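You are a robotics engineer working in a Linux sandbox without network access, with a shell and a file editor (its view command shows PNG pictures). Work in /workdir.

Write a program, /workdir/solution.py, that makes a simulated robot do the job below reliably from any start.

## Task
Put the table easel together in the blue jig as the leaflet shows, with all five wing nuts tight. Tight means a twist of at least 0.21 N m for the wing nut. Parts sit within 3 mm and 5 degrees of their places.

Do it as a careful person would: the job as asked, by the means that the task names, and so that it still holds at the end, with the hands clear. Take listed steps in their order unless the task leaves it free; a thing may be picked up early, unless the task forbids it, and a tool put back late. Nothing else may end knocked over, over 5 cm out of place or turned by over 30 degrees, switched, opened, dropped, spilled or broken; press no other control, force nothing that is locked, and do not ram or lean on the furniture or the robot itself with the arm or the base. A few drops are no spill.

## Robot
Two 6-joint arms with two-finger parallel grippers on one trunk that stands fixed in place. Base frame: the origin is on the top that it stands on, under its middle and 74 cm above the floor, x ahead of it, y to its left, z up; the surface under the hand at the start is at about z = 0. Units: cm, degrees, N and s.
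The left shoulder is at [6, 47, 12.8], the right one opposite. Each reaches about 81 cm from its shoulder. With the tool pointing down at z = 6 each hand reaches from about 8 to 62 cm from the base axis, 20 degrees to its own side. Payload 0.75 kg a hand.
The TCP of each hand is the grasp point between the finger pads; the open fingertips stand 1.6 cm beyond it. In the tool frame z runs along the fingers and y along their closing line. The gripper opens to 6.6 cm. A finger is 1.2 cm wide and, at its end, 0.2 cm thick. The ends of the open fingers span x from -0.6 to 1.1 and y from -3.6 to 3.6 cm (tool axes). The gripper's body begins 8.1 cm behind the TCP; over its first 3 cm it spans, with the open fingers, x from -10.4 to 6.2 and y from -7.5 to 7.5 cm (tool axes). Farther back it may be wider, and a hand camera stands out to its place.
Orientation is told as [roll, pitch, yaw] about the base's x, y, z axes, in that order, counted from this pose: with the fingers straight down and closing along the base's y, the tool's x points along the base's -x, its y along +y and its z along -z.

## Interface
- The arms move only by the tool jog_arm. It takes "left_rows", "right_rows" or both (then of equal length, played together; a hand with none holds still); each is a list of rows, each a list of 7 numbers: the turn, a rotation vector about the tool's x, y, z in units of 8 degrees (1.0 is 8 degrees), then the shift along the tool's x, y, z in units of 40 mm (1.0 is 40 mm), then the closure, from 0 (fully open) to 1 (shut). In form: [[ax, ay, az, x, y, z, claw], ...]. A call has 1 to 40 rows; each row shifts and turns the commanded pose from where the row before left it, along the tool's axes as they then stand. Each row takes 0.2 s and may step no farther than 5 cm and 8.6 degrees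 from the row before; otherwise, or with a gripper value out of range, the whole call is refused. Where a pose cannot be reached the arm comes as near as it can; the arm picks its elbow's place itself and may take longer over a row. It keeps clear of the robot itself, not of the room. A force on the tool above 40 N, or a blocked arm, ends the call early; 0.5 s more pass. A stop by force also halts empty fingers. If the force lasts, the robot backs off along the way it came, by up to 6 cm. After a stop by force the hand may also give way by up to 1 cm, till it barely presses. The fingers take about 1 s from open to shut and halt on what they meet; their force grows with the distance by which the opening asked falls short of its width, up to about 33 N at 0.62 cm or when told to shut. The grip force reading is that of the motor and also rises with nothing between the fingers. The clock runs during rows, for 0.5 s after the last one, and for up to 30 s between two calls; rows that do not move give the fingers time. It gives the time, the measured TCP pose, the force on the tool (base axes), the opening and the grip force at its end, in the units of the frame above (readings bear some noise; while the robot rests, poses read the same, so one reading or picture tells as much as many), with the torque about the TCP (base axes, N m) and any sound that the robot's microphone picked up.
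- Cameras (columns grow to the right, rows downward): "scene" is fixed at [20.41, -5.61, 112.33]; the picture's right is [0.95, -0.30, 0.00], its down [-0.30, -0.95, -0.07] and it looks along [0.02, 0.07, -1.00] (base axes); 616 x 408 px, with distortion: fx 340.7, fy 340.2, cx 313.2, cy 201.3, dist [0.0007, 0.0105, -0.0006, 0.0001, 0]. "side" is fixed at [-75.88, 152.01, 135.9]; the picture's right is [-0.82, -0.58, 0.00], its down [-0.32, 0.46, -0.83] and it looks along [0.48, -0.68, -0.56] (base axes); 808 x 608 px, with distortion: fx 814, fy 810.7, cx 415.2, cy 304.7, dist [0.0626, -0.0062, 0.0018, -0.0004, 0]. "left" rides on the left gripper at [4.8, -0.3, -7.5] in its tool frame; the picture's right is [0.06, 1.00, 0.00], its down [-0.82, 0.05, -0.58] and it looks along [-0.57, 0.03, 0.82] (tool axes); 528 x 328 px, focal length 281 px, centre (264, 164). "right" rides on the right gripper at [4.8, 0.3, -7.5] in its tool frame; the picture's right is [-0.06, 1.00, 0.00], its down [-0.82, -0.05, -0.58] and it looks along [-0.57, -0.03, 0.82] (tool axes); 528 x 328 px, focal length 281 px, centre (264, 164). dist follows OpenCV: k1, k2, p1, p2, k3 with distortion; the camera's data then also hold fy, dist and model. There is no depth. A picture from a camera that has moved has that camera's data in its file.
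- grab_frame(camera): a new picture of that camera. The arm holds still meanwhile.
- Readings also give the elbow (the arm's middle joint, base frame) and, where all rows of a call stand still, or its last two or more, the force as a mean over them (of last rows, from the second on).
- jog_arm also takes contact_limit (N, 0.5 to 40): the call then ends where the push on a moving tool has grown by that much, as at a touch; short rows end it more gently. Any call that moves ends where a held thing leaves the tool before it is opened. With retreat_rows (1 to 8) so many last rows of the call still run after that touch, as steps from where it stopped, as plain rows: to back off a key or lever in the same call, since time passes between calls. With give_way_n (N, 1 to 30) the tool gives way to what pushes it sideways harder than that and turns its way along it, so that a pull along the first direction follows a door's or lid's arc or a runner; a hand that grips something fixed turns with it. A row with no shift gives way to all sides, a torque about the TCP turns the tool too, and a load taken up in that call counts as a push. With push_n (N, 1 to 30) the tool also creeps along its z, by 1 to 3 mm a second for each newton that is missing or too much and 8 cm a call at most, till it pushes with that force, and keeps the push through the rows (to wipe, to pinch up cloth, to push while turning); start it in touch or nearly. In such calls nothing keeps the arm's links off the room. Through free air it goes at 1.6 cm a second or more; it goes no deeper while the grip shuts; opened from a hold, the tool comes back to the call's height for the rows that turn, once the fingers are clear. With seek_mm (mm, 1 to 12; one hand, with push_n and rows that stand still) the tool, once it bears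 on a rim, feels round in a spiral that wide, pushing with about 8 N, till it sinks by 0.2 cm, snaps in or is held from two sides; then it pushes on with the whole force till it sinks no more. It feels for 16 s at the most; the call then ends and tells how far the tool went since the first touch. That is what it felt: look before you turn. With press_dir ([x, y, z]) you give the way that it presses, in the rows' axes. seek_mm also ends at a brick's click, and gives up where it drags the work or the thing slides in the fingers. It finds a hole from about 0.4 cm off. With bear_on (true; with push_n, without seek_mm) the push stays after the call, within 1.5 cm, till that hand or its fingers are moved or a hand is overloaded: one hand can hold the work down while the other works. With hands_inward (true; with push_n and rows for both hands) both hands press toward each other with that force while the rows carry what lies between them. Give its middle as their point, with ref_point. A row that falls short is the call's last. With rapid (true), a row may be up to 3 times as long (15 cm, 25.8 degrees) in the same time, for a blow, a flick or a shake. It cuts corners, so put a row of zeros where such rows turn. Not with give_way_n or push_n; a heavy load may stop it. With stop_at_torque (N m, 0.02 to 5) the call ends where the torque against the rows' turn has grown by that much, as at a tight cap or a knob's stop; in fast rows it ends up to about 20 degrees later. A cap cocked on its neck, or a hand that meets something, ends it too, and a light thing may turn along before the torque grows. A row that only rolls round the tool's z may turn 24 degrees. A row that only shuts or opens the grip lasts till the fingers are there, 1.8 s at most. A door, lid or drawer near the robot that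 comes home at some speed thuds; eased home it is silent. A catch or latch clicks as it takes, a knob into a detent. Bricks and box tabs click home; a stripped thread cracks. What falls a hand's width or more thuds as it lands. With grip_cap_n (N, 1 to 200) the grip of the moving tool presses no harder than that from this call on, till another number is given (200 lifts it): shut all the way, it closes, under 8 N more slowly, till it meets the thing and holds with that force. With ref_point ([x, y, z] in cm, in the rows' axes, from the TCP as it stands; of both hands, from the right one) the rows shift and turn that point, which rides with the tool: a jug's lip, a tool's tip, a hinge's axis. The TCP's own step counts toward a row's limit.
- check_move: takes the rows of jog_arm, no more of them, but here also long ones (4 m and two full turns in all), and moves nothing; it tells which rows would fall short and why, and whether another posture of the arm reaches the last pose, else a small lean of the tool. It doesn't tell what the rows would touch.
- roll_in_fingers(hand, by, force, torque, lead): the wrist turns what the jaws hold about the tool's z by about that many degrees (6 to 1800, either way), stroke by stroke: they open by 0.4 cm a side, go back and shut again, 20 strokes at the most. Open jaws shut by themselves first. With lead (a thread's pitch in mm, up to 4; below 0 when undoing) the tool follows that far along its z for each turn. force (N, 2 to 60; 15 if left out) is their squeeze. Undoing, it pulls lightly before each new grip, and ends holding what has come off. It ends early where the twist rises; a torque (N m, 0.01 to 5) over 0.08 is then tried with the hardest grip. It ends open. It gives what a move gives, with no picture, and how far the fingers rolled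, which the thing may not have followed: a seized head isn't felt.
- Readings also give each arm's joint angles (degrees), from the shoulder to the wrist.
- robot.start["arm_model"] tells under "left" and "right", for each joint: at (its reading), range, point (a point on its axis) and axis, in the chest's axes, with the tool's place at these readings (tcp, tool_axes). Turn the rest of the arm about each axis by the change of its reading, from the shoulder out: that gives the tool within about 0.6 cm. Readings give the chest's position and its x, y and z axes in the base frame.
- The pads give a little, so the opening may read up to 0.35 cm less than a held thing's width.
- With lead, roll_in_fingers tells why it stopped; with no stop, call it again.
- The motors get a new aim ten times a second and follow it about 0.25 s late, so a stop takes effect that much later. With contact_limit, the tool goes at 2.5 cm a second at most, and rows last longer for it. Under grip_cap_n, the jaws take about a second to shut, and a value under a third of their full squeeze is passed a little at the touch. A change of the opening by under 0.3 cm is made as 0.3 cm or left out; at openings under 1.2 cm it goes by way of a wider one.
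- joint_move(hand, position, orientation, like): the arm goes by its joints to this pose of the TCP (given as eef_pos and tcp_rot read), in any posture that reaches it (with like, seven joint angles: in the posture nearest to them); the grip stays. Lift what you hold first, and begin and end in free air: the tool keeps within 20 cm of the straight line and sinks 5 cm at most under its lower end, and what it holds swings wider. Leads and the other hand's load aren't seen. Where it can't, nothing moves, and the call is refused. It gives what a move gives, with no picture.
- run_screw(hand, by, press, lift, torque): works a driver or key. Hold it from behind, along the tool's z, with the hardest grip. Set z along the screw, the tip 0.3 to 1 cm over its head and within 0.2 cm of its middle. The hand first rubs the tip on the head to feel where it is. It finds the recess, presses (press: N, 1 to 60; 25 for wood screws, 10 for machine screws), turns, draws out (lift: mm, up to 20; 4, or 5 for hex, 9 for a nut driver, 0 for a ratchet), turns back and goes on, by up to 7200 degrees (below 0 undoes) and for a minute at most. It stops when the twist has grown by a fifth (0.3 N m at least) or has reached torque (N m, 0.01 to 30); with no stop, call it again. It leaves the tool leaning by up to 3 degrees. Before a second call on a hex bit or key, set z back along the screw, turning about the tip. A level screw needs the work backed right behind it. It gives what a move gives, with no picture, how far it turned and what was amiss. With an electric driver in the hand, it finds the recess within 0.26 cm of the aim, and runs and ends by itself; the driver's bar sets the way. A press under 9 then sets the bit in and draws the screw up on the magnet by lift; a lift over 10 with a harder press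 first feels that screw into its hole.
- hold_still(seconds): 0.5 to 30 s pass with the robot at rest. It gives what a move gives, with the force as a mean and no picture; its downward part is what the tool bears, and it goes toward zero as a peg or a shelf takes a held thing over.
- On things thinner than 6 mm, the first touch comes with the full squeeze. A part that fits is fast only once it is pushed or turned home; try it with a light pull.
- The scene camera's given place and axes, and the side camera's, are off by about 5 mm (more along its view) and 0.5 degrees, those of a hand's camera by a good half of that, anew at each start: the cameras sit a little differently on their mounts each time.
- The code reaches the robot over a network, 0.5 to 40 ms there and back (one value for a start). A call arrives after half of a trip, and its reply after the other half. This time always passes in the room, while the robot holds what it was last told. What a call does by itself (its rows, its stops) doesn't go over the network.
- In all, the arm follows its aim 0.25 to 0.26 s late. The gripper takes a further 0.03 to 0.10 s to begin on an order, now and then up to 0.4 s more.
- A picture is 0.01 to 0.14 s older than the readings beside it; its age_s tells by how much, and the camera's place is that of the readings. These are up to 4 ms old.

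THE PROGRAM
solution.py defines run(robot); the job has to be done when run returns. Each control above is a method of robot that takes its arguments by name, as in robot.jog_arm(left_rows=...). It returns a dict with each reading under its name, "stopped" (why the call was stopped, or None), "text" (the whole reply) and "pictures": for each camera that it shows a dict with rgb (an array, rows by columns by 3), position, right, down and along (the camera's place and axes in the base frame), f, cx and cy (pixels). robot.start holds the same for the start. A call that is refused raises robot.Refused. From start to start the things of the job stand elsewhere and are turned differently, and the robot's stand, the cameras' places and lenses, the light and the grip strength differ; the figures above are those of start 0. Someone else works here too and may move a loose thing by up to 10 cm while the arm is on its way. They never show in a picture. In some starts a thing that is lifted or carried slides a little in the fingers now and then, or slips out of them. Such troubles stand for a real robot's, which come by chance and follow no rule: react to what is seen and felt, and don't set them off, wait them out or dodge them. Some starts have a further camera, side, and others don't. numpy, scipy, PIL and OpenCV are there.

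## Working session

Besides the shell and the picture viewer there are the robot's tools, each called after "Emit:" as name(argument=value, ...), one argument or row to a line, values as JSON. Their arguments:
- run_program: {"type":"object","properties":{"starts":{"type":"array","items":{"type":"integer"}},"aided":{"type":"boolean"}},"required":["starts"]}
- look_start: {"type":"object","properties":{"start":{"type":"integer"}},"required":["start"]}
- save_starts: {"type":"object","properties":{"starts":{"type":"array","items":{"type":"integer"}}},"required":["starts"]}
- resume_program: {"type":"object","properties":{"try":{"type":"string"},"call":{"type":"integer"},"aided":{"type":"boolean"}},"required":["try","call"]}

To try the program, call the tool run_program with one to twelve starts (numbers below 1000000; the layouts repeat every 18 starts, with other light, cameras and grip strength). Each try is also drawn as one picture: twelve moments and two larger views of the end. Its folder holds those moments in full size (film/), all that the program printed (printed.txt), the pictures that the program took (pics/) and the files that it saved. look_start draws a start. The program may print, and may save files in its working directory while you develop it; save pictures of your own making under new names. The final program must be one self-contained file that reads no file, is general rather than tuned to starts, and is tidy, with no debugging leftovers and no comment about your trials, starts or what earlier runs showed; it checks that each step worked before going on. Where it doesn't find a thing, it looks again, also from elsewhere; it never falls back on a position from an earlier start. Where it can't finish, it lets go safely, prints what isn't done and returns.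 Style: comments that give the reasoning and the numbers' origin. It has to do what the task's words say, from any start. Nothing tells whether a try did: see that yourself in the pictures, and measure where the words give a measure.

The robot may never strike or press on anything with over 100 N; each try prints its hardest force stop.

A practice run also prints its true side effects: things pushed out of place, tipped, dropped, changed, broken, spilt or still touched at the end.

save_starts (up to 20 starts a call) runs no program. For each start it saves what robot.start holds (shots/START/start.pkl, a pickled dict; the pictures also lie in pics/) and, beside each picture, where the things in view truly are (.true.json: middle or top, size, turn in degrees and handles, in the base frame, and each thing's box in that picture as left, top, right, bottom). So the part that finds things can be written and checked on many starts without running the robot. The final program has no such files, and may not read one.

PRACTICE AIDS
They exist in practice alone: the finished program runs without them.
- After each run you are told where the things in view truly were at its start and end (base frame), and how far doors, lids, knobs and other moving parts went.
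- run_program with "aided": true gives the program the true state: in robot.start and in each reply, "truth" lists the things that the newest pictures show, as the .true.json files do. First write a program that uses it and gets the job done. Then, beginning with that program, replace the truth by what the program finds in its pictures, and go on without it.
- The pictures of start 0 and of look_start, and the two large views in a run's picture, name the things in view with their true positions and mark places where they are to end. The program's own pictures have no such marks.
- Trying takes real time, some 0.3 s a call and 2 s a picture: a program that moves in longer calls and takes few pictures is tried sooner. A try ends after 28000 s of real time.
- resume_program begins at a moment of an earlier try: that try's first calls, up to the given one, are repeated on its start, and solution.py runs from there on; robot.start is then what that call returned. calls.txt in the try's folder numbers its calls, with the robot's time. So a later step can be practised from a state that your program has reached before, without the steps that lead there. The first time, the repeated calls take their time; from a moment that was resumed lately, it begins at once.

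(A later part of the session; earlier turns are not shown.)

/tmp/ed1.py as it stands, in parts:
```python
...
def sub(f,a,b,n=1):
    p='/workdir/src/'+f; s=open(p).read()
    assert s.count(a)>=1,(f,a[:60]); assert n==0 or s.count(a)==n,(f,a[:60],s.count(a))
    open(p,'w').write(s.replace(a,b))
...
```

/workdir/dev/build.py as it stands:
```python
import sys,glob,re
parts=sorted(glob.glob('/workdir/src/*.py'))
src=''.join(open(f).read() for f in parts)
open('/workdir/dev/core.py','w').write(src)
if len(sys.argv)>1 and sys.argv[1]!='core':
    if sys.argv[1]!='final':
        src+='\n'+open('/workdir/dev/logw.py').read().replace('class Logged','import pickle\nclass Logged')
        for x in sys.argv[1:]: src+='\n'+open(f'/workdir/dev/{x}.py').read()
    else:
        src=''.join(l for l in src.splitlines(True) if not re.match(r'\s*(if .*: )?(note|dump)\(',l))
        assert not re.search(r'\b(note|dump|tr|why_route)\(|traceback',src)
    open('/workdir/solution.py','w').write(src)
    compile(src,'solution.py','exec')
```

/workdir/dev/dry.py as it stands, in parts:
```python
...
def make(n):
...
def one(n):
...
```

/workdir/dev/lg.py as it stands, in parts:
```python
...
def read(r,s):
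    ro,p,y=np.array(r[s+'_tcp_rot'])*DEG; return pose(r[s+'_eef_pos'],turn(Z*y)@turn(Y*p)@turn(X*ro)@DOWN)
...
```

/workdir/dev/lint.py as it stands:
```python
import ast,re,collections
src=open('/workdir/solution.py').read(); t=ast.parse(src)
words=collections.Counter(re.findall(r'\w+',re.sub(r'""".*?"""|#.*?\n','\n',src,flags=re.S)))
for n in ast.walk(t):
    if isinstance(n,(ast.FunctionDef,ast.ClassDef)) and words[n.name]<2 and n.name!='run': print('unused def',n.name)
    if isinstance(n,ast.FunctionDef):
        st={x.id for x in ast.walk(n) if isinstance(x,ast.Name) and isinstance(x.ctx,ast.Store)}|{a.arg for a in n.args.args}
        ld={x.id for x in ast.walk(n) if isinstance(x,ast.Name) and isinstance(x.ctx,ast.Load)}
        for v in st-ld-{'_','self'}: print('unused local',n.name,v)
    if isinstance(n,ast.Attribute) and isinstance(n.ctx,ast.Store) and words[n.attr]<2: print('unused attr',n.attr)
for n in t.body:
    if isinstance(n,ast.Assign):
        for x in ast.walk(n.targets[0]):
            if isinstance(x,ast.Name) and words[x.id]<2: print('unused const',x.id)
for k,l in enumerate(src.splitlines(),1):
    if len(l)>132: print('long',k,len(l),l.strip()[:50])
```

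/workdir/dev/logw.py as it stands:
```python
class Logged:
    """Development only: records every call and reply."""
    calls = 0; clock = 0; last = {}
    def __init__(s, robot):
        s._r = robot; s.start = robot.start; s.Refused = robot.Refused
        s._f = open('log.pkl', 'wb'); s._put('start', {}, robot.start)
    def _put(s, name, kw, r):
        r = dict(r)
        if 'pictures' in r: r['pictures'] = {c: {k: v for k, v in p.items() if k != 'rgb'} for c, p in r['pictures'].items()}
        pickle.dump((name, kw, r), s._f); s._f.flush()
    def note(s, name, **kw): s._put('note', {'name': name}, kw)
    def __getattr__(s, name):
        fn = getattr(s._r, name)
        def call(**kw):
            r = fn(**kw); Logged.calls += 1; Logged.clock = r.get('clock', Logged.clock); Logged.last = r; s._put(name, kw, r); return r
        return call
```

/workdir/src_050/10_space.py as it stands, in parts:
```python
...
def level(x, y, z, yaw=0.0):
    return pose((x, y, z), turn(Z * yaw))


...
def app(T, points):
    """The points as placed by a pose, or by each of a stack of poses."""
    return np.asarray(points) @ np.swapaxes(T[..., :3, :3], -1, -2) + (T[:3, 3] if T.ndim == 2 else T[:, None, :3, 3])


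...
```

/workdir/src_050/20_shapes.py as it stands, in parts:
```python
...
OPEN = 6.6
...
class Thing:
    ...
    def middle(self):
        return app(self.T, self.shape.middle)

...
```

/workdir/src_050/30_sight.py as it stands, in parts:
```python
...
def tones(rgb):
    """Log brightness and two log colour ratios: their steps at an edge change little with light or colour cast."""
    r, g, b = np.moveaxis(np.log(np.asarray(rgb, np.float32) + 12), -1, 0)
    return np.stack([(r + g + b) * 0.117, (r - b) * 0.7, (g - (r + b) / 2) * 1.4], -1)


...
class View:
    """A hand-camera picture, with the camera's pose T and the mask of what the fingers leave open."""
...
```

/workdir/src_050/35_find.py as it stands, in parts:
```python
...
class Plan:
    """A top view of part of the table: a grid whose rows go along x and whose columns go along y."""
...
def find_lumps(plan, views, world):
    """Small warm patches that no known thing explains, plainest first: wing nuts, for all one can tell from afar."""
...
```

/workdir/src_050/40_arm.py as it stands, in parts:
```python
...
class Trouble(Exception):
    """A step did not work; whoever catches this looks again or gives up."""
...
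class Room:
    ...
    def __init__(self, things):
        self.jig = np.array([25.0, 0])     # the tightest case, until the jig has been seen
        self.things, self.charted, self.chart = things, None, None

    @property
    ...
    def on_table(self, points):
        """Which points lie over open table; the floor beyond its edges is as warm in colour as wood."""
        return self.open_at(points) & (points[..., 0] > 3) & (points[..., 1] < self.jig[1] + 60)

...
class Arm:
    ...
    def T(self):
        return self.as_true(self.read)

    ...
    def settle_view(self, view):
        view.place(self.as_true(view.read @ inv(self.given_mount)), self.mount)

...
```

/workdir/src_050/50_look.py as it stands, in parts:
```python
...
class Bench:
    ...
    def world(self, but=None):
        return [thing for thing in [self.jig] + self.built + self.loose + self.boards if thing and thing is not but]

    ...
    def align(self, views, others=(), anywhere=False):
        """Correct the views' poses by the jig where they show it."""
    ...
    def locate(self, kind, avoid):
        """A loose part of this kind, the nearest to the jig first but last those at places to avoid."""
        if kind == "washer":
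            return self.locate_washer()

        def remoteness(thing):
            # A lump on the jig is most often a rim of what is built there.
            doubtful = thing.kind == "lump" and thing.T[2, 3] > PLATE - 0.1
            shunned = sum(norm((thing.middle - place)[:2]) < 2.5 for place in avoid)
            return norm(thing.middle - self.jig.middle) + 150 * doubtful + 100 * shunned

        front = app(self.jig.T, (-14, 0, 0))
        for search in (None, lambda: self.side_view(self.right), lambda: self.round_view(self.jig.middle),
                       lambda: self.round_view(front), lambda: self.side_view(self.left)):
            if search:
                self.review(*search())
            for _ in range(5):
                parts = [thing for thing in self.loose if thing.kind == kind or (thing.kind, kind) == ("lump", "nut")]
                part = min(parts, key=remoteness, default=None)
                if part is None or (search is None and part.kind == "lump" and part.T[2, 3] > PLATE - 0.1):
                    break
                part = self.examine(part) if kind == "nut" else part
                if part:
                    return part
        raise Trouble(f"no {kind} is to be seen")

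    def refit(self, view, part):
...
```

```bash
cd /workdir; grep -n "^class View" -A42 solution.py; grep -n "    def see" -A16 solution.py; grep -n "^def find_lumps" -A26 solution.py; cat dev/dry.py | head -40; grep -n "def work" -A45 solution.py; cat runs/050_start312/pics/1413_*.json; ls runs/050_start312 runs/050_start312/pics | grep -E "^14[012].*png|json$" | grep -v "_left.json\|_right.json"
```

```text
390:class View:
391-    """A hand-camera picture, with the camera's pose T and the mask of what the fingers leave open."""
392-
393-    def __init__(self, picture, opening):
394-        self.rgb, self.opening = picture["rgb"], opening
395-        self.f, self.centre = picture["f"], np.array([picture["cx"], picture["cy"]]) - 0.5
396-        self.size = np.array(self.rgb.shape[1::-1])
397-        self.smooth = cv2.GaussianBlur(self.rgb.astype(np.float32), (0, 0), 0.7)
398-        self.tones = tones(self.smooth)
399-        u, _, v = np.linalg.svd(np.stack([picture["right"], picture["down"], picture["along"]], 1))
400-        self.T = self.read = pose(picture["position"], u @ v)
401-        self.open = np.ones(self.rgb.shape[:2], bool)
402-        self.cast = 0.0
403-        self.aligned = False      # whether T has been corrected by the jig
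404-
405-    def place(self, tool, mount, margin=4):
406-        self.tool, self.T = tool, tool @ mount
407-        fingers = self.cover(Thing("fingers", tool, finger_shape(self.opening)))
408-        self.open = cv2.dilate(fingers, np.ones((2 * margin + 1,) * 2)) == 0
409-
410-    def warmth(self):
411-        """How surely each pixel shows wood or brass: redder than the camera's grey (cast), or a glint."""
412-        return np.maximum(ramp(self.tones[..., 1] - self.cast, 0.05, 0.11), ramp(self.tones[..., 0], 1.86, 1.92))
413-
414-    def pixel(self, points):
415-        own = app(inv(self.T), points)
416-        return own[..., :2] / np.maximum(own[..., 2:], 0.1) * self.f + self.centre
417-
418-    def point(self, pixel, z):
419-        """Where a pixel's ray meets height z."""
420-        ray = self.T[:3, :3] @ np.r_[(pixel - self.centre) / self.f, 1]
421-        return self.T[:3, 3] + ray * (z - self.T[2, 3]) / ray[2]
422-
423-    def shows(self, pixels):
424-        u, v = np.moveaxis(np.clip(pixels, 0, self.size - 1).astype(int), -1, 0)
425-        return ((pixels > 3) & (pixels < self.size - 4)).all(-1) & self.open[v, u]
426-
427-    def cover(self, thing, materials=None):
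428-        """The thing's silhouette as a mask."""
429-        mask = np.zeros(self.open.shape, np.uint8)
430-        for solid in thing.shape.solids:
431-            if materials is None or solid.material in materials:
432-                outline = np.clip(self.pixel(app(thing.T, solid.corners)), -3000, 3000) * 8
1104:    def see(self):
1105-        view = View(self.robot.grab_frame(camera=self.side)["pictures"][self.side], self.opening)
1106-        view.cast = self.cast
1107-        self.settle_view(view)
1108-        return view
1109-
1110-    def settle_view(self, view):
1111-        view.place(self.as_true(view.read @ inv(self.given_mount)), self.mount)
1112-
1113-    def calibrate_mount(self, views):
1114-        """Find the camera's true place on the hand from the fingers' outline, which all pictures share."""
1115-        fingers = Thing("fingers", np.eye(4), blade_outline())
1116-        for view in views:
1117-            view.T, view.open = self.given_mount, np.ones_like(view.open)
1118-        Fit([(view, fingers) for view in views], [], (0.2, 0.2, 0.2, 0.1, 0.1, 0.1), (24, 20, 14, 10, 6, 4, 3, 2))
1119-        self.mount = inv(fingers.T) @ self.given_mount
1120-        for view in views:
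698:def find_lumps(plan, views, world):
699-    """Small warm patches that no known thing explains, plainest first: wing nuts, for all one can tell from afar."""
700-    floor = Relief(world).under(plan.grid)
701-    evidence = plan.blend(views, [unexplained(view, world) for view in views], floor + 0.5)
702-    smooth = cv2.GaussianBlur(np.nan_to_num(evidence).astype(np.float32), (0, 0), 0.7 / plan.cell)
703-    surround = cv2.GaussianBlur(smooth, (0, 0), 2 / plan.cell)
704-    # A nut by itself stands out by 0.45 to 0.6, and warms its surroundings by less than 0.27.
705-    peak = np.where(surround < 0.27, smooth - surround, 0)
706-    lumps = []
707-    while peak.max() > 0.22:
708-        cell = np.unravel_index(peak.argmax(), peak.shape)
709-        lumps.append(Thing("lump", level(*plan.grid[cell], floor[cell])))
710-        peak[norm(plan.grid - plan.grid[cell]) < 2.3] = 0
711-    return lumps
712-
713-
714-def nut_turns(tilts, spins, step):
715-    """Turns of a wing nut: its axis at these tilts, toward every step round; and these spins about that axis."""
716-    return np.array([turn(Z * yaw) @ turn(X * tilt * DEG) @ turn(Z * spin * DEG) for tilt in tilts for spin in spins
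717-                     for yaw in np.linspace(0, 2 * np.pi, 1 + round(360 / step * np.sin(tilt * DEG)), endpoint=False)])
718-
719-
720-# On level ground a nut stands upright, or lies on its wings and rim with its axis at 115 degrees.
721-RESTING_TURNS = np.vstack([nut_turns([0], range(0, 180, 10), 10), nut_turns([115], [0], 10)])
722-ALL_TURNS = nut_turns(range(15, 181, 15), range(0, 180, 15), 15)
723-
724-
"""offline planning check with true layouts"""
import os,sys,json,pickle,time
os.environ['OMP_NUM_THREADS']='1'; os.chdir('/tmp')
exec(open('/workdir/dev/core.py').read()); exec(open('/workdir/dev/logw.py').read()); exec(open('/workdir/dev/d.py').read())
cv2.setNumThreads(1)
OUT=[]
def note(what,part=None,view=None,fit=None,**kw):
    if what=='plan': OUT.append(f"{part.kind[:3]}:{kw['arm'][0]}{kw['cost']:.1f}/{kw['lean']:.0f}")
    elif what=='shift': OUT.append(f"({kw['arm'][0]}{kw['cost']:.1f} w{kw['w']:.1f} {kw['lean']:.0f}>{kw['then']:.0f} r{kw['rest']:.0f}@{kw['to'][0]:.0f},{kw['to'][1]:.0f})")
    elif what=='route': OUT.append(f"!{kw['faults']}{kw['why']}")
def make(n):
    class Rb: start=pickle.load(open(f'/workdir/shots/{n}/start.pkl','rb'))
    b=Job(Rb); T=layout_truth(n)
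    j=[t for t in T if t['name']=='easel jig'][0]; b.jig=Thing('jig',level(*j['centre'][:2],0)); b.room.jig=b.jig.T[:2,3]
    th=true_things(T,b.jig.T); b.boards=[t for t in th if 'board' in t.kind]; b.loose=[t for t in th if 'board' not in t.kind]
    for t in b.loose:
        if t.kind=='washer': t.T=level(*t.T[:3,3],heading((bd:=[x for x in b.boards if x.kind=='rail board'][0]).T[:3,0])); bd.T=moved(bd.T,(t.middle-app(bd.T,STAND))*(1,1,0))
        if t.kind=='nut': t.T=raised(t.T,-Relief(b.boards).headroom(t.corners))
    return b
def one(n):
    b=make(n); t0=time.time(); OUT.clear()
    def locate(kind,avoid):
        P=[t for t in b.loose if t.kind==kind]
        if not P: raise KeyError(kind)
        return min(P,key=lambda t:norm(t.middle-b.jig.middle)+100*sum(norm(t.middle-p)<2 for p in avoid))
    for a in b.arms:
        def follow(aims,a=a): a.aim=a.read=aims[-1]
        a.follow=follow; a.play=lambda *a,**k:None
    def pick(part,hold):
        a=b.use(hold.arm); a.gape=hold.opening; a.travel(raised(part.T@hold.G,4.5),CARRY+3); b.forget(part); b.hold=hold; a.gape=0
    def lay(goal):
        b.carry(raised(goal,2)); p=b.part; p.T=goal; b.loose.append(p)
        if tilt(goal)<45: p.T=level(*p.T[:2,3],p.corners[:,2].min(),heading(p.T[:3,0]))
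        elif p.kind=='nut':
            z=p.corners[:,2].min(); p.T=level(*p.T[:3,3],heading(p.T[:3,0]))@pose(R=turn(X*115*DEG*np.sign(goal[2,1]))); p.T=raised(p.T,z-p.corners[:,2].min())
    def push(part,arm,T,way): OUT.append(f'PUSH{part.kind[:3]}{way.round(1)}lean{180-tilt(T):.0f}'); part.T=moved(part.T,way*.7)
    def inspect(arm,kind,seat): b.part.T=b.jig.T@seat; b.built.append(b.part)
    b.locate=locate; b.pick=pick; b.lay=lay; b.examine=lambda p:p; b.locate_washer=lambda:b.part; b.set_down=lambda s,d:b.carry(raised(b.jig.T@s,d+2.6)); b.let_go=lambda l:None; b.inspect=inspect; b.screw=lambda *a:0; b.astray=lambda p:(0,0); b.push=push
    for name,step,*args in b.steps()[4:]:
        try: step(*args)
2276:    def work(self):
2277-        """Do the steps in their order. After a mishap, look again and go on with the first one that is not done."""
2278-        mishap = False
2279-        while self.pending():
2280-            name, step, *arguments = self.pending()[0]
2281-            try:
2282-                if mishap and step not in (self.calibrate, self.survey):
2283-                    self.recover()
2284-                self.audit()
2285-                self.done[name], mishap = step(*arguments), False
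2286-            except Exception as trouble:      # a picture that defeats the sums is a mishap like any other
2287-                print(f"Trouble with {name}: {trouble}.")
2288-                mishap = True
2289-                self.troubles.append(name)
2290-                if self.troubles.count(name) == TRIES or len(self.troubles) > MISHAPS:
2291-                    return
2292-
2293-    def stand_clear(self):
2294-        """Put down what is held, and take both hands away from the work."""
2295-        for action in (self.put_back, self.free_hands, lambda: self.use(None)):
2296-            try:
2297-                action()
2298-            except Trouble as trouble:
2299-                print(f"Trouble while standing clear: {trouble}.")
2300-
2301-
2302-def run(robot):
2303-    job = Job(robot)
2304-    job.work()
2305-    job.stand_clear()
2306-    left = [step[0] for step in job.pending()]
2307-    print("Not done: " + ", ".join(left) + "." if left else "The easel is together, with all five nuts tight.")
{"position": [5.08, -8.77, 35.93], "right": [-0.1439, 0.9881, -0.0549], "down": [0.8904, 0.1535, 0.4285], "along": [0.4317, 0.0128, -0.9019], "f": 281.4, "cx": 264.0, "cy": 164.0, "age_s": 0.018}000_scene.json
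000_side.json
140_right.png
1413_right.png
1415_right.png
1417_right.png
1419_right.png
141_right.png
1421_right.png
1423_right.png
1425_right.png
1427_right.png
1429_right.png
```

```bash
cd /workdir; grep -n "no {kind} is to be seen" src/*.py; cat /tmp/ed1.py; cat > /tmp/e51.py <<'EOF'
exec(open('/tmp/ed1.py').read())
sub('40_arm.py','''        self.things, self.charted, self.chart = things, None, None
''','''        self.near = 3.0                    # the table counts from this x on, just ahead of the camera's pole
        self.things, self.charted, self.chart = things, None, None
''')
sub('40_arm.py','(points[..., 0] > 3) &','(points[..., 0] > self.near) &')
import glob
f=[p.split('/')[-1] for p in glob.glob('/workdir/src/*.py') if 'no {kind} is to be seen' in open(p).read()][0]
sub(f,'''        raise Trouble(f"no {kind} is to be seen")
''','''        # The next search takes in the strip beside the pole too; the table's edge is 43 cm short of the jig.
        self.room.near = min(self.room.near, self.room.jig[0] - 40)
        raise Trouble(f"no {kind} is to be seen")
''')
EOF
python /tmp/e51.py; python dev/build.py core
cat > /tmp/t51.py <<'EOF'
exec(open('/workdir/dev/dry.py').read().split("def one(n)")[0])
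from PIL import Image
import glob
b=make(312%18)
print('jig',b.jig.T[:2,3])
b.loose=[t for t in b.loose if False]
def load(k):
    p=glob.glob(f'/workdir/runs/050_start312/pics/{k}_*.png')[0]; d=json.load(open(p[:-3]+'json')); d['rgb']=np.array(Image.open(p).convert('RGB'))
    a=b.right if 'right' in p else b.left
    v=View(d,OPEN); a.settle_view(v); v.cast=np.median(v.tones[v.open,1]); return v
for ks in ((1413,1415,1417),(1419,1421,1423),(1425,1427,1429)):
    views=[load(k) for k in ks]; print([v.T[:3,3].round() for v in views])
    b.align(views,anywhere=True); print([v.aligned for v in views])
    front=app(b.jig.T,(-14,0,0))
    for near in (3,b.room.jig[0]-40):
        b.room.near=near
        plan=Plan(front[:2]-23,front[:2]+23,.25,b.room)
        print(near,[l.middle[:2].round(1).tolist() for l in find_lumps(plan,views,b.world()) if l.middle[0]<10])
EOF
timeout 60 python /tmp/t51.py
```

```text
src/50_look.py:273:        raise Trouble(f"no {kind} is to be seen")
import re
def sub(f,a,b,n=1):
    p='/workdir/src/'+f; s=open(p).read()
    assert s.count(a)>=1,(f,a[:60]); assert n==0 or s.count(a)==n,(f,a[:60],s.count(a))
    open(p,'w').write(s.replace(a,b))
def between(f,a,b,new):
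    p='/workdir/src/'+f; s=open(p).read(); i=s.index(a); j=s.index(b,i) if b else len(s)
    open(p,'w').write(s[:i]+new+s[j:])
jig [30.5 -1.6]
[array([ 5., -9., 36.]), array([  6., -16.,  39.]), array([  8., -15.,  40.])]
[True, True, True]
3 []
-9.5 [[-0.5, -10.9]]
[array([ 37., -28.,  37.]), array([ 26., -35.,  40.]), array([ 37., -42.,  40.])]
[True, False, True]
3 []
-9.5 []
[array([ 25., -49.,  41.]), array([27., -5., 36.]), array([ 25., -12.,  37.])]
[True, True, True]
3 []
-9.5 []
```

```bash
cd /workdir; cat > /tmp/t52.py <<'EOF'
src=open('/workdir/dev/dry.py').read()
head,rest=src.split("def one(n)")
exec(head)
make0=make
def make(n):
    b=make0(n); b.room.near=b.room.jig[0]-40
    t=[t for t in b.loose if t.kind=='nut'][0]; t.T=level(-0.5,-11.2,0,0.6)
    return b
body="def one(n)"+rest.split("if __name__")[0]
body=body.split("\nimport multiprocessing")[0].split("\nfrom multiprocessing")[0]
exec(body)
print(one(312%18))
EOF
tail -8 dev/dry.py; timeout 90 python /tmp/t52.py
```

```text
        try: step(*args)
        except (Trouble,KeyError) as e:
            OUT.append(f'<<{e}>>')
            if b.part in b.loose: OUT.append(str(b.part.middle.round(1))+f't{tilt(b.part.T):.0f}'); b.forget(b.part)
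    return f'{n} '+' '.join(OUT)+f' {time.time()-t0:.0f}s'
if __name__=='__main__':
    from multiprocessing import Pool
    for s in Pool(2).imap(one,[int(x) for x in sys.argv[1:]] or range(18)): print(s,flush=True)
6 led:r0.0/0 hea:r0.0/0 (l0.9 w2.0 0>0 r0@30,-2) leg:r0.0/0 leg:l0.0/0 mas:l0.0/0 pro:l0.0/0 was:r0.1/0 nut:r1.6/10 (r0.5 w3.2 15>15 r123@38,-28) (r2.9 w3.2 25>51 r39@34,-28) nut:r0.0/0 (r2.3 w3.2 30>53 r32@38,-34) nut:r0.3/4 (r2.6 w3.2 30>53 r32@36,-36) nut:r0.3/4 (r2.8 w3.2 30>53 r32@34,-40) (r2.9 w1.4 0>0 r0@8,-8) nut:l0.0/0 5s
```

```bash
cd /workdir; timeout 100 python dev/fake.py 4 | tail -3; python dev/build.py final; python dev/lint.py; diff final_050.py solution.py; python -c "import solution; print('import ok')"; cp solution.py final_051.py; cp -r src src_051
```

```text
   tight {'k': 11, 'M': np.float64(0.49627307582068475), 'off': array([-0., -0., -0.]), 'op': np.float64(1.5), 'lean': np.float64(6.99999999997749)}
   tight {'k': 11, 'M': np.float64(0.49878202512991177), 'off': array([ 0., -0., -0.]), 'op': np.float64(1.5), 'lean': np.float64(4.000000000000597)}
4 ['calibrating the right arm', 'looking over the right side', 'calibrating the left arm', 'looking over the left side', 'the ledge', 'the head rail', 'the right leg', 'the left leg', 'the mast', 'the prop', 'the washer', "the ledge's right nut", "the head rail's right nut", 'the middle nut', "the ledge's left nut", "the head rail's left nut"] ['the right leg', "the ledge's right nut", "the ledge's right nut"] 1996 1706
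845a846
>         self.near = 3.0                    # the table counts from this x on, just ahead of the camera's pole
865c866
<         return self.open_at(points) & (points[..., 0] > 3) & (points[..., 1] < self.jig[1] + 60)
---
>         return self.open_at(points) & (points[..., 0] > self.near) & (points[..., 1] < self.jig[1] + 60)
1436a1438,1439
>         # The next search takes in the strip beside the pole too; the table's edge is 43 cm short of the jig.
>         self.room.near = min(self.room.near, self.room.jig[0] - 40)
import ok
```

Emit:
run_program(
  starts=[319,320,321,322,323,324],
  aided=false,
)

```text
start 319: the program ran to its end; ended at 1915 s after 1352 calls; force stops 0; side effects: none; picture: runs/051_start319/film.png
truly, at the start (base frame, cm): picture ledge middle [37.9, -24.5, 3.8], turned 154.0 degrees; head rail middle [37.4, -32.5, 3.0], turned 0.0 degrees; easel leg middle [38.4, 41.7, 1.7], turned -91.0 degrees; easel leg middle [38.3, 36.1, 1.7], turned -91.0 degrees; easel mast middle [38.4, 30.5, 1.7], turned -91.0 degrees; hinged prop middle [48.2, 24.8, 1.5], turned -91.0 degrees; thick washer middle [46.4, -41.4, 2.1], turned -90.0 degrees; wing nut middle [24.2, -33.0, 1.6], turned -46.0 degrees; wing nut middle [29.1, -39.3, 1.6], turned 108.0 degrees; wing nut middle [49.9, -43.7, 1.6], turned -114.0 degrees; wing nut middle [50.9, -34.3, 1.6], turned -137.0 degrees; wing nut middle [42.4, -37.2, 1.6], turned 15.0 degrees; easel jig middle [35.5, -1.6, 2.4], turned -90.0 degrees; rail board middle [37.4, -35.3, 1.0], turned -90.0 degrees; prop leg middle [36.0, 24.9, 1.6], turned to 0.0 degrees (shut 0.0, open 30.0); easel leaflet middle [64.7, -2.6, 13.3], turned -86.0 degrees
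truly, at the end (base frame, cm): picture ledge middle [27.2, -0.9, 4.3], turned 91.0 degrees; head rail middle [45.2, -0.7, 5.7], turned 91.0 degrees; easel leg middle [34.5, 7.0, 5.5], turned -99.0 degrees; easel leg middle [34.7, -8.7, 5.5], turned -79.0 degrees; easel mast middle [39.1, -0.9, 5.5], turned -89.0 degrees; hinged prop middle [44.2, -0.8, 6.5], turned -91.0 degrees; thick washer middle [45.2, -0.8, 6.5], turned -60.0 degrees; wing nut middle [27.3, -10.1, 7.0], turned -36.0 degrees; wing nut middle [27.1, 8.3, 7.0], turned 34.0 degrees; wing nut middle [45.1, 5.3, 7.0], turned 92.0 degrees; wing nut middle [45.3, -6.7, 7.0], turned 146.0 degrees; wing nut middle [45.2, -0.7, 7.6], turned 31.0 degrees; rail board middle [37.5, -35.2, 1.0], turned -90.0 degrees; leg board middle [38.4, 33.3, 0.6], turned -91.0 degrees; blue team shirt middle [65.4, 37.0, 3.1], its own corners (two of the hem, then the upper outer ends) [[68.6, 38.2, 0.9], [66.0, 38.8, 0.1], [59.6, 45.7, 0.1], [68.1, 27.1, 0.2]], the middle of its top edge [61.0, 35.4, 0.2], 21% lying open; prop leg middle [32.1, -0.7, 6.6], turned to 0.0 degrees (shut 0.0, open 30.0)
truly, parts that move: prop leg turns from 0 (shut) to 30 (open) degrees: 0 at the start, 0 to 0 on the way, 0 at the end
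The easel is together, with all five nuts tight.

start 320: the program ran to its end; ended at 28 s after 25 calls; force stops 0; side effects: none; picture: runs/051_start320/film.png
truly, at the start (base frame, cm): picture ledge middle [28.0, -31.1, 3.8], turned 0.0 degrees; head rail middle [28.0, -36.3, 3.0], turned 0.0 degrees; easel leg middle [25.1, 37.4, 1.7], turned -88.0 degrees; easel leg middle [25.4, 31.8, 1.7], turned -88.0 degrees; easel mast middle [25.7, 26.3, 1.7], turned -88.0 degrees; hinged prop middle [35.8, 21.1, 1.5], turned -88.0 degrees; thick washer middle [37.0, -45.1, 2.1], turned -90.0 degrees; wing nut middle [10.1, -31.9, 0.5], turned -41.0 degrees; wing nut middle [18.5, -46.9, 1.6], turned 44.0 degrees; wing nut middle [39.3, -49.7, 1.6], turned -69.0 degrees; wing nut middle [24.1, -48.3, 1.6], turned -128.0 degrees; wing nut middle [17.4, -25.8, 0.9], turned 5.0 degrees; blue team shirt middle [55.4, 32.1, 3.1], its own corners (two of the hem, then the upper outer ends) [[58.6, 33.2, 0.9], [56.0, 33.9, 0.1], [49.6, 40.7, 0.1], [58.1, 22.1, 0.2]], the middle of its top edge [51.0, 30.4, 0.2], 21% lying open; leg board middle [25.5, 29.0, 0.6], turned -88.0 degrees; rail board middle [28.0, -39.1, 1.0], turned -90.0 degrees; prop leg middle [23.7, 20.6, 1.6], turned to 0.0 degrees (shut 0.0, open 30.0)
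truly, at the end (base frame, cm): picture ledge middle [28.0, -31.1, 3.8], turned 0.0 degrees; head rail middle [28.0, -36.3, 3.0], turned 0.0 degrees; easel leg middle [25.1, 37.4, 1.7], turned -88.0 degrees; easel leg middle [25.4, 31.8, 1.7], turned -88.0 degrees; easel mast middle [25.7, 26.3, 1.7], turned -88.0 degrees; hinged prop middle [35.8, 21.1, 1.5], turned -88.0 degrees; thick washer middle [37.0, -45.1, 2.1], turned -90.0 degrees; wing nut middle [10.1, -31.9, 0.5], turned -41.0 degrees; wing nut middle [18.5, -46.9, 1.6], turned 44.0 degrees; wing nut middle [39.3, -49.7, 1.6], turned -69.0 degrees; wing nut middle [24.1, -48.3, 1.6], turned -128.0 degrees; wing nut middle [17.4, -25.8, 0.9], turned 5.0 degrees; rail board middle [28.0, -39.1, 1.0], turned -90.0 degrees; leg board middle [25.5, 29.0, 0.6], turned -88.0 degrees; prop leg middle [23.7, 20.6, 1.6], turned to 0.0 degrees (shut 0.0, open 30.0); blue team shirt middle [55.4, 32.1, 3.1], its own corners (two of the hem, then the upper outer ends) [[58.6, 33.2, 0.9], [56.0, 33.9, 0.1], [49.6, 40.7, 0.1], [58.1, 22.1, 0.2]], the middle of its top edge [51.0, 30.4, 0.2], 21% lying open
truly, parts that move: prop leg turns from 0 (shut) to 30 (open) degrees: 0 at the start, 0 to 0 on the way, 0 at the end
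Trouble with calibrating the right arm: the right camera does not find the jig.
Trouble with calibrating the right arm: the right camera does not find the jig.
Trouble with calibrating the right arm: the right camera does not find the jig.
Trouble with calibrating the right arm: the right camera does not find the jig.
Trouble with calibrating the right arm: the right camera does not find the jig.
Trouble with calibrating the right arm: the right camera does not find the jig.
Trouble with calibrating the right arm: the right camera does not find the jig.
Not done: calibrating the right arm, looking over the right side, calibrating the left arm, looking over the left side, the ledge, the head rail, the right leg, the left leg, the mast, the prop, the washer, the ledge's right nut, the head rail's right nut, the middle nut, the ledge's left nut, the head rail's left nut.

start 321: the program ran to its end; ended at 2152 s after 1507 calls; force stops 0; side effects: none; picture: runs/051_start321/film.png
truly, at the start (base frame, cm): picture ledge middle [37.7, -23.9, 3.8], turned 2.0 degrees; head rail middle [45.0, -27.3, 3.0], turned 0.0 degrees; easel leg middle [34.8, 39.7, 1.7], turned -91.0 degrees; easel leg middle [34.7, 34.1, 1.7], turned -91.0 degrees; easel mast middle [34.6, 28.5, 1.7], turned -91.0 degrees; hinged prop middle [37.5, 23.0, 1.5], turned -70.0 degrees; thick washer middle [47.3, -37.5, 2.1], turned -88.0 degrees; wing nut middle [23.4, -28.7, 1.0], turned 102.0 degrees; wing nut middle [45.5, -32.7, 1.6], turned 33.0 degrees; wing nut middle [29.5, -28.5, 1.6], turned 133.0 degrees; wing nut middle [28.5, -43.2, 1.6], turned 28.0 degrees; wing nut middle [41.5, -44.1, 0.8], turned 114.0 degrees; easel jig middle [35.5, -1.6, 2.4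], turned -90.0 degrees; prop leg middle [26.1, 18.9, 1.6], turned to 0.0 degrees (shut 0.0, open 30.0); rail board middle [38.0, -31.9, 1.0], turned -88.0 degrees; leg board middle [34.7, 31.3, 0.6], turned -91.0 degrees
truly, at the end (base frame, cm): picture ledge middle [27.1, -1.2, 4.3], turned 89.0 degrees; head rail middle [45.1, -1.4, 5.7], turned 89.0 degrees; easel leg middle [34.5, 6.6, 5.5], turned -101.0 degrees; easel leg middle [34.4, -9.1, 5.5], turned -81.0 degrees; easel mast middle [39.0, -1.4, 5.5], turned -91.0 degrees; hinged prop middle [44.1, -1.5, 6.5], turned -90.0 degrees; thick washer middle [45.1, -1.5, 6.5], turned -45.0 degrees; wing nut middle [45.1, -7.4, 7.0], turned 160.0 degrees; wing nut middle [45.1, -1.4, 7.6], turned 15.0 degrees; wing nut middle [27.0, -10.4, 7.0], turned -40.0 degrees; wing nut middle [27.3, 8.0, 7.0], turned 38.0 degrees; wing nut middle [45.2, 4.6, 7.0], turned -80.0 degrees; leg board middle [34.7, 31.3, 0.6], turned -91.0 degrees; rail board middle [38.0, -31.8, 1.0], turned -88.0 degrees; prop leg middle [31.9, -1.5, 6.6], turned to 0.0 degrees (shut 0.0, open 30.0); blue team shirt middle [65.4, 37.0, 3.1], its own corners (two of the hem, then the upper outer ends) [[68.6, 38.2, 0.9], [66.0, 38.8, 0.1], [59.6, 45.7, 0.1], [68.1, 27.1, 0.2]], the middle of its top edge [61.0, 35.4, 0.2], 21% lying open
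truly, parts that move: prop leg turns from 0 (shut) to 30 (open) degrees: 0 at the start, 0 to 0 on the way, 0 at the end
Trouble with the head rail's left nut: the fingers did not close on the nut.
The easel is together, with all five nuts tight.

start 322: the program ran to its end; ended at 1977 s after 1400 calls; force stops 0; side effects: none; picture: runs/051_start322/film.png
truly, at the start (base frame, cm): picture ledge middle [38.0, -31.3, 3.8], turned 1.0 degrees; head rail middle [38.1, -36.5, 3.0], turned 1.0 degrees; easel leg middle [29.8, 37.1, 1.7], turned -73.0 degrees; easel leg middle [35.4, 28.3, 1.7], turned -96.0 degrees; easel mast middle [35.0, 22.7, 1.7], turned -96.0 degrees; hinged prop middle [44.3, 16.2, 1.5], turned -96.0 degrees; thick washer middle [47.3, -45.1, 2.1], turned -89.0 degrees; wing nut middle [18.5, -40.6, 0.5], turned 55.0 degrees; wing nut middle [34.7, -47.3, 1.6], turned 105.0 degrees; wing nut middle [29.1, -26.3, 0.9], turned -9.0 degrees; wing nut middle [42.8, -48.7, 1.6], turned -37.0 degrees; wing nut middle [49.1, -35.1, 1.6], turned -26.0 degrees; easel jig middle [35.5, -6.6, 2.4], turned -90.0 degrees; prop leg middle [32.2, 17.4, 1.6], turned to 0.0 degrees (shut 0.0, open 30.0); rail board middle [38.2, -39.3, 1.0], turned -89.0 degrees; leg board middle [35.2, 25.5, 0.6], turned -96.0 degrees
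truly, at the end (base frame, cm): picture ledge middle [26.6, -6.4, 4.3], turned 90.0 degrees; head rail middle [44.6, -6.4, 5.7], turned 90.0 degrees; easel leg middle [33.9, 1.5, 5.5], turned -100.0 degrees; easel leg middle [33.9, -14.3, 5.5], turned -80.0 degrees; easel mast middle [38.4, -6.5, 5.5], turned -90.0 degrees; hinged prop middle [43.5, -6.5, 6.5], turned -90.0 degrees; thick washer middle [44.5, -6.4, 6.5], turned 166.0 degrees; wing nut middle [44.6, -6.4, 7.6], turned -142.0 degrees; wing nut middle [26.6, 2.8, 7.0], turned 130.0 degrees; wing nut middle [26.5, -15.6, 7.0], turned 147.0 degrees; wing nut middle [44.6, -0.4, 7.0], turned -55.0 degrees; wing nut middle [44.5, -12.4, 7.0], turned -89.0 degrees; rail board middle [38.1, -39.3, 1.0], turned -89.0 degrees; leg board middle [35.2, 25.5, 0.6], turned -96.0 degrees; prop leg middle [31.3, -6.4, 6.6], turned to 0.0 degrees (shut 0.0, open 30.0); easel jig middle [35.6, -6.4, 2.4], turned -90.0 degrees
truly, parts that move: prop leg turns from 0 (shut) to 30 (open) degrees: 0 at the start, 0 to 0 on the way, 0 at the end
Trouble with the middle nut: the nut has rolled away.
The easel is together, with all five nuts tight.

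start 323: the program ran to its end; ended at 1909 s after 1331 calls; force stops 0; side effects: none; picture: runs/051_start323/film.png
truly, at the start (base frame, cm): picture ledge middle [37.1, -24.2, 3.8], turned 0.0 degrees; head rail middle [37.1, -29.4, 3.0], turned 0.0 degrees; easel leg middle [34.5, 36.0, 1.7], turned -91.0 degrees; easel leg middle [34.4, 30.4, 1.7], turned -91.0 degrees; easel mast middle [34.5, 24.8, 1.7], turned -91.0 degrees; hinged prop middle [32.4, 19.2, 1.5], turned 90.0 degrees; thick washer middle [46.2, -38.2, 2.1], turned -90.0 degrees; wing nut middle [18.1, -32.8, 0.5], turned 175.0 degrees; wing nut middle [28.4, -45.3, 0.5], turned 17.0 degrees; wing nut middle [33.2, -35.0, 2.0], turned -50.0 degrees; wing nut middle [36.6, -40.7, 2.0], turned -30.0 degrees; wing nut middle [50.6, -30.5, 1.6], turned -126.0 degrees; easel jig middle [35.5, -1.6, 2.4], turned -90.0 degrees; rail board middle [37.1, -32.2, 1.0], turned -90.0 degrees; prop leg middle [44.6, 19.1, 1.6], turned to 0.0 degrees (shut 0.0, open 30.0); leg board middle [34.5, 27.6, 0.6], turned -91.0 degrees
truly, at the end (base frame, cm): picture ledge middle [26.8, -0.9, 4.3], turned 89.0 degrees; head rail middle [44.8, -1.1, 5.7], turned 89.0 degrees; easel leg middle [34.2, 6.9, 5.5], turned -101.0 degrees; easel leg middle [34.0, -8.8, 5.5], turned -81.0 degrees; easel mast middle [38.7, -1.0, 5.5], turned -91.0 degrees; hinged prop middle [43.8, -1.1, 6.5], turned -91.0 degrees; thick washer middle [44.7, -1.1, 6.5], turned 159.0 degrees; wing nut middle [44.8, -1.1, 7.6], turned 7.0 degrees; wing nut middle [44.9, 4.9, 7.0], turned -81.0 degrees; wing nut middle [44.7, -7.1, 7.0], turned 111.0 degrees; wing nut middle [26.9, 8.3, 7.0], turned -148.0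 degrees; wing nut middle [26.7, -10.1, 7.0], turned -45.0 degrees; rail board middle [37.1, -32.2, 1.0], turned -90.0 degrees; leg board middle [34.5, 27.6, 0.6], turned -91.0 degrees; prop leg middle [31.6, -0.8, 6.6], turned to 0.0 degrees (shut 0.0, open 30.0); blue team shirt middle [65.4, 37.1, 3.1], its own corners (two of the hem, then the upper outer ends) [[68.6, 38.2, 0.9], [66.0, 38.9, 0.1], [59.6, 45.7, 0.1], [68.1, 27.1, 0.2]], the middle of its top edge [61.0, 35.4, 0.2], 21% lying open
truly, parts that move: prop leg turns from 0 (shut) to 30 (open) degrees: 0 at the start, 0 to 0 on the way, 0 at the end
The easel is together, with all five nuts tight.

start 324: the program ran to its end; ended at 2665 s after 1923 calls; force stops 0; side effects: none; picture: runs/051_start324/film.png
truly, at the start (base frame, cm): picture ledge middle [27.0, -21.9, 3.7], turned -154.0 degrees; head rail middle [33.0, -31.3, 3.0], turned 0.0 degrees; easel leg middle [32.0, 42.7, 1.7], turned -88.0 degrees; easel leg middle [32.3, 37.1, 1.7], turned -88.0 degrees; easel mast middle [32.6, 31.5, 1.7], turned -88.0 degrees; hinged prop middle [44.9, 27.3, 1.5], turned -68.0 degrees; thick washer middle [42.0, -40.1, 2.1], turned -90.0 degrees; wing nut middle [17.5, -38.3, 0.5], turned -100.0 degrees; wing nut middle [26.6, -46.2, 0.9], turned -134.0 degrees; wing nut middle [40.6, -26.4, 1.6], turned 7.0 degrees; wing nut middle [32.8, -46.0, 1.0], turned 153.0 degrees; wing nut middle [46.3, -34.8, 1.6], turned 20.0 degrees; easel jig middle [30.5, -1.6, 2.4], turned -90.0 degrees; rail board middle [33.0, -34.1, 1.0], turned -90.0 degrees; prop leg middle [33.6, 22.8, 1.6], turned to 0.0 degrees (shut 0.0, open 30.0); easel leaflet middle [61.5, -10.7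, 13.3], turned -91.0 degrees
truly, at the end (base frame, cm): picture ledge middle [21.8, -1.0, 4.3], turned -91.0 degrees; head rail middle [39.8, -1.3, 5.7], turned 89.0 degrees; easel leg middle [29.3, 6.7, 5.5], turned -101.0 degrees; easel leg middle [29.0, -9.0, 5.5], turned -81.0 degrees; easel mast middle [33.7, -1.2, 5.5], turned -91.0 degrees; hinged prop middle [38.7, -1.4, 6.5], turned -92.0 degrees; thick washer middle [39.7, -1.3, 6.5], turned -76.0 degrees; wing nut middle [39.9, 4.7, 7.0], turned -35.0 degrees; wing nut middle [39.8, -1.3, 7.6], turned 23.0 degrees; wing nut middle [21.6, -10.2, 7.0], turned -36.0 degrees; wing nut middle [39.6, -7.3, 7.0], turned -38.0 degrees; wing nut middle [22.0, 8.2, 7.0], turned 47.0 degrees; rail board middle [33.2, -34.2, 1.0], turned -91.0 degrees; leg board middle [32.4, 34.3, 0.6], turned -88.0 degrees; blue team shirt middle [60.4, 37.0, 3.1], its own corners (two of the hem, then the upper outer ends) [[63.6, 38.2, 0.9], [61.0, 38.8, 0.1], [54.6, 45.7, 0.1], [63.1, 27.1, 0.2]], the middle of its top edge [56.0, 35.4, 0.2], 21% lying open; prop leg middle [26.6, -1.0, 6.6], turned to 0.0 degrees (shut 0.0, open 30.0)
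truly, parts that move: prop leg turns from 0 (shut) to 30 (open) degrees: 0 at the start, 0 to 1.1 on the way, 0 at the end
Trouble with the left leg: the leg is no longer where it was.
Trouble with the prop: the prop does not go into its seat.
Trouble with the head rail's right nut: the nut is no longer where it was.
Trouble with the head rail's right nut: the right arm was stopped in row 3 (right hand): the held thing left the tool; the commanded pose is now the measured one.
The easel is together, with all five nuts tight.
```

```bash
cd /workdir; ls runs/051_start320/pics | grep png | tr '\n' ' '; cat runs/051_start320/calls.txt | head -30 | tr '\n' ';'; python - <<'EOF'
from PIL import Image
import glob,re
ps=sorted([p for p in glob.glob('/workdir/runs/051_start320/pics/*_right.png')],key=lambda p:int(p.split('/')[-1].split('_')[0]))
ps=ps[:8]+['/workdir/runs/051_start320/pics/000_scene.png']
W=Image.new('RGB',(528*3,328*3))
for i,p in enumerate(ps): W.paste(Image.open(p).convert('RGB').resize((528,328)),(528*(i%3),328*(i//3)))
W.save('/workdir/v/s320.png'); print(ps)
EOF
grep -n "    def calibrate(" -A62 solution.py
```

```text
000_left.png 000_right.png 000_scene.png 000_side.png 005_right.png 008_right.png 012_right.png 015_right.png 019_right.png 022_right.png 026_right.png 1 2.2 s jog_arm;2 2.9 s jog_arm;3 5.8 s jog_arm;4 5.9 s grab_frame;5 6.8 s jog_arm;6 8.5 s jog_arm;7 8.5 s grab_frame;8 9.4 s jog_arm;9 11.8 s jog_arm;10 11.8 s grab_frame;11 12.7 s jog_arm;12 14.4 s jog_arm;13 14.4 s grab_frame;14 15.3 s jog_arm;15 17.1 s jog_arm;16 17.1 s grab_frame;17 18.0 s jog_arm;18 20.3 s jog_arm;19 20.3 s grab_frame;20 21.2 s jog_arm;21 22.9 s jog_arm;22 23.0 s grab_frame;23 23.9 s jog_arm;24 25.6 s jog_arm;25 28.1 s jog_arm;['/workdir/runs/051_start320/pics/000_right.png',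 '/workdir/runs/051_start320/pics/005_right.png', '/workdir/runs/051_start320/pics/008_right.png', '/workdir/runs/051_start320/pics/012_right.png', '/workdir/runs/051_start320/pics/015_right.png', '/workdir/runs/051_start320/pics/019_right.png', '/workdir/runs/051_start320/pics/022_right.png', '/workdir/runs/051_start320/pics/026_right.png', '/workdir/runs/051_start320/pics/000_scene.png']
1219:    def calibrate(self, arm):
1220-        """Look at the jig from six sides, to find the errors of this arm's joints and camera. The right arm comes first."""
1221-        self.use(arm).grip(OPEN)
1222-        known, s = arm is self.left, np.sign(SHOULDER[arm.side][1])
1223-        arm.offsets, arm.shift = np.zeros(6), np.zeros(3)
1224-        middle = np.array([30, -4, PLATE])
1225-        views = [arm.glance(middle, 36, arm.bearing(middle) + next(arm.whims), row=130)]
1226-        arm.calibrate_mount(views)
1227-        seen = find_jig(views[0])
1228-        fit = Fit([(views[0], seen)], [], (2, 2, 2, 4, 4, 4), (20, 16, 12, 10, 8, 6, 4, 3, 2, 2))
1229-        if fit.score < 0.4:
1230-            raise Trouble(f"the {arm.side} camera does not find the jig")
1231-        sightings = [arm.sighting(views[0], seen, fit)]
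1232-        if not known:
1233-            self.jig = Thing("jig", seen.T)
1234-        arm.calibrate_joints(sightings, self.jig, known)
1235-        for x, y, distance, swing, pitch, roll in ((7, 5, 21, -55, 0, 0), (6, -2, 24, 10, -20, 0), (-7, -4, 23, -25, 0, 20),
1236-                                                   (-7, 6, 20, 60, 0, 0), (0, 6, 24, 140, 15, -15)):
1237-            if not known:
1238-                self.room.jig = self.jig.T[:2, 3]
1239-            point = app(self.jig.T, (x, s * y, 2))
1240-            views.append(arm.glance(point, distance, arm.bearing(point) - s * swing * DEG, pitch, roll))
1241-            seen = Thing("jig", self.jig.T)
1242-            fit = Fit([(views[-1], seen)], [], (1, 1, 1, 2, 2, 2), (14, 10, 8, 6, 4, 3, 2, 2))
1243-            if fit.score > 0.5:
1244-                sightings.append(arm.sighting(views[-1], seen, fit))
1245-                arm.calibrate_joints(sightings, self.jig, known)
1246-        arm.calibrate_mount(views)
1247-        misfit = arm.calibrate_joints(sightings, self.jig, known)
1248-        # The misfit is in standard deviations.
1249-        if len(sightings) < 4 or misfit > 2.5:
1250-            raise Trouble(f"the {arm.side} camera's views of the jig do not agree")
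1251-
1252-    def sight_jig(self, view, others=(), anywhere=False):
1253-        """The rigid step that takes the jig, with all that is built in it, to where this view shows it; None if it does not.
1254-
1255-        The step is mostly this posture's share of the calibration error. One too
1256-        large for that means that the jig has slid, and its place is updated."""
1257-        group, rated = [self.jig] + self.built, []
1258-        near, far = ((0.15, 0.15, 0.1, 0.1, 0.1, 0.3), (8, 6, 4, 3, 2, 2)), ((1, 1, 0.1, 0.1, 0.1, 3), (24, 20, 14, 10, 6, 4, 3, 2))
1259-        # A wider search finds false matches more easily, so it has to fit clearly better.
1260-        for handicap, (doubt, radii) in ((0, near), (0.1, far), (0.25, far))[:2 + anywhere]:
1261-            start = find_jig(view).T @ inv(self.jig.T) if handicap > 0.1 else np.eye(4)
1262-            seen = [Thing(thing.kind, start @ thing.T) for thing in group]
1263-            fit = Fit([(view, thing) for thing in seen], seen + self.loose + self.boards + list(others), doubt, radii)
1264-            rated.append((fit.score * min(1, fit.count / (20 + 300 * handicap)) - handicap, fit.count, seen[0].T))
1265-            if rated[-1][0] > 0.55:
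1266-                break
1267-        rating, count, T = max(rated, key=lambda entry: entry[0])
1268-        if rating < 0.3:
1269-            return None
1270-        flat = level(*T[:2, 3], 0, heading(T[:3, 0]))
1271-        if count > 100 and rating > 0.4 and norm(app(flat, self.jig.shape.corners) - self.jig.corners).max() > 0.5:
1272-            slide = flat @ inv(self.jig.T)
1273-            for thing in group:
1274-                thing.T = slide @ thing.T
1275-        return T @ inv(self.jig.T)
1276-
1277-    def align(self, views, others=(), anywhere=False):
1278-        """Correct the views' poses by the jig where they show it."""
1279-        placed = []
1280-        for view in views:
1281-            step = self.sight_jig(view, others, anywhere)
```

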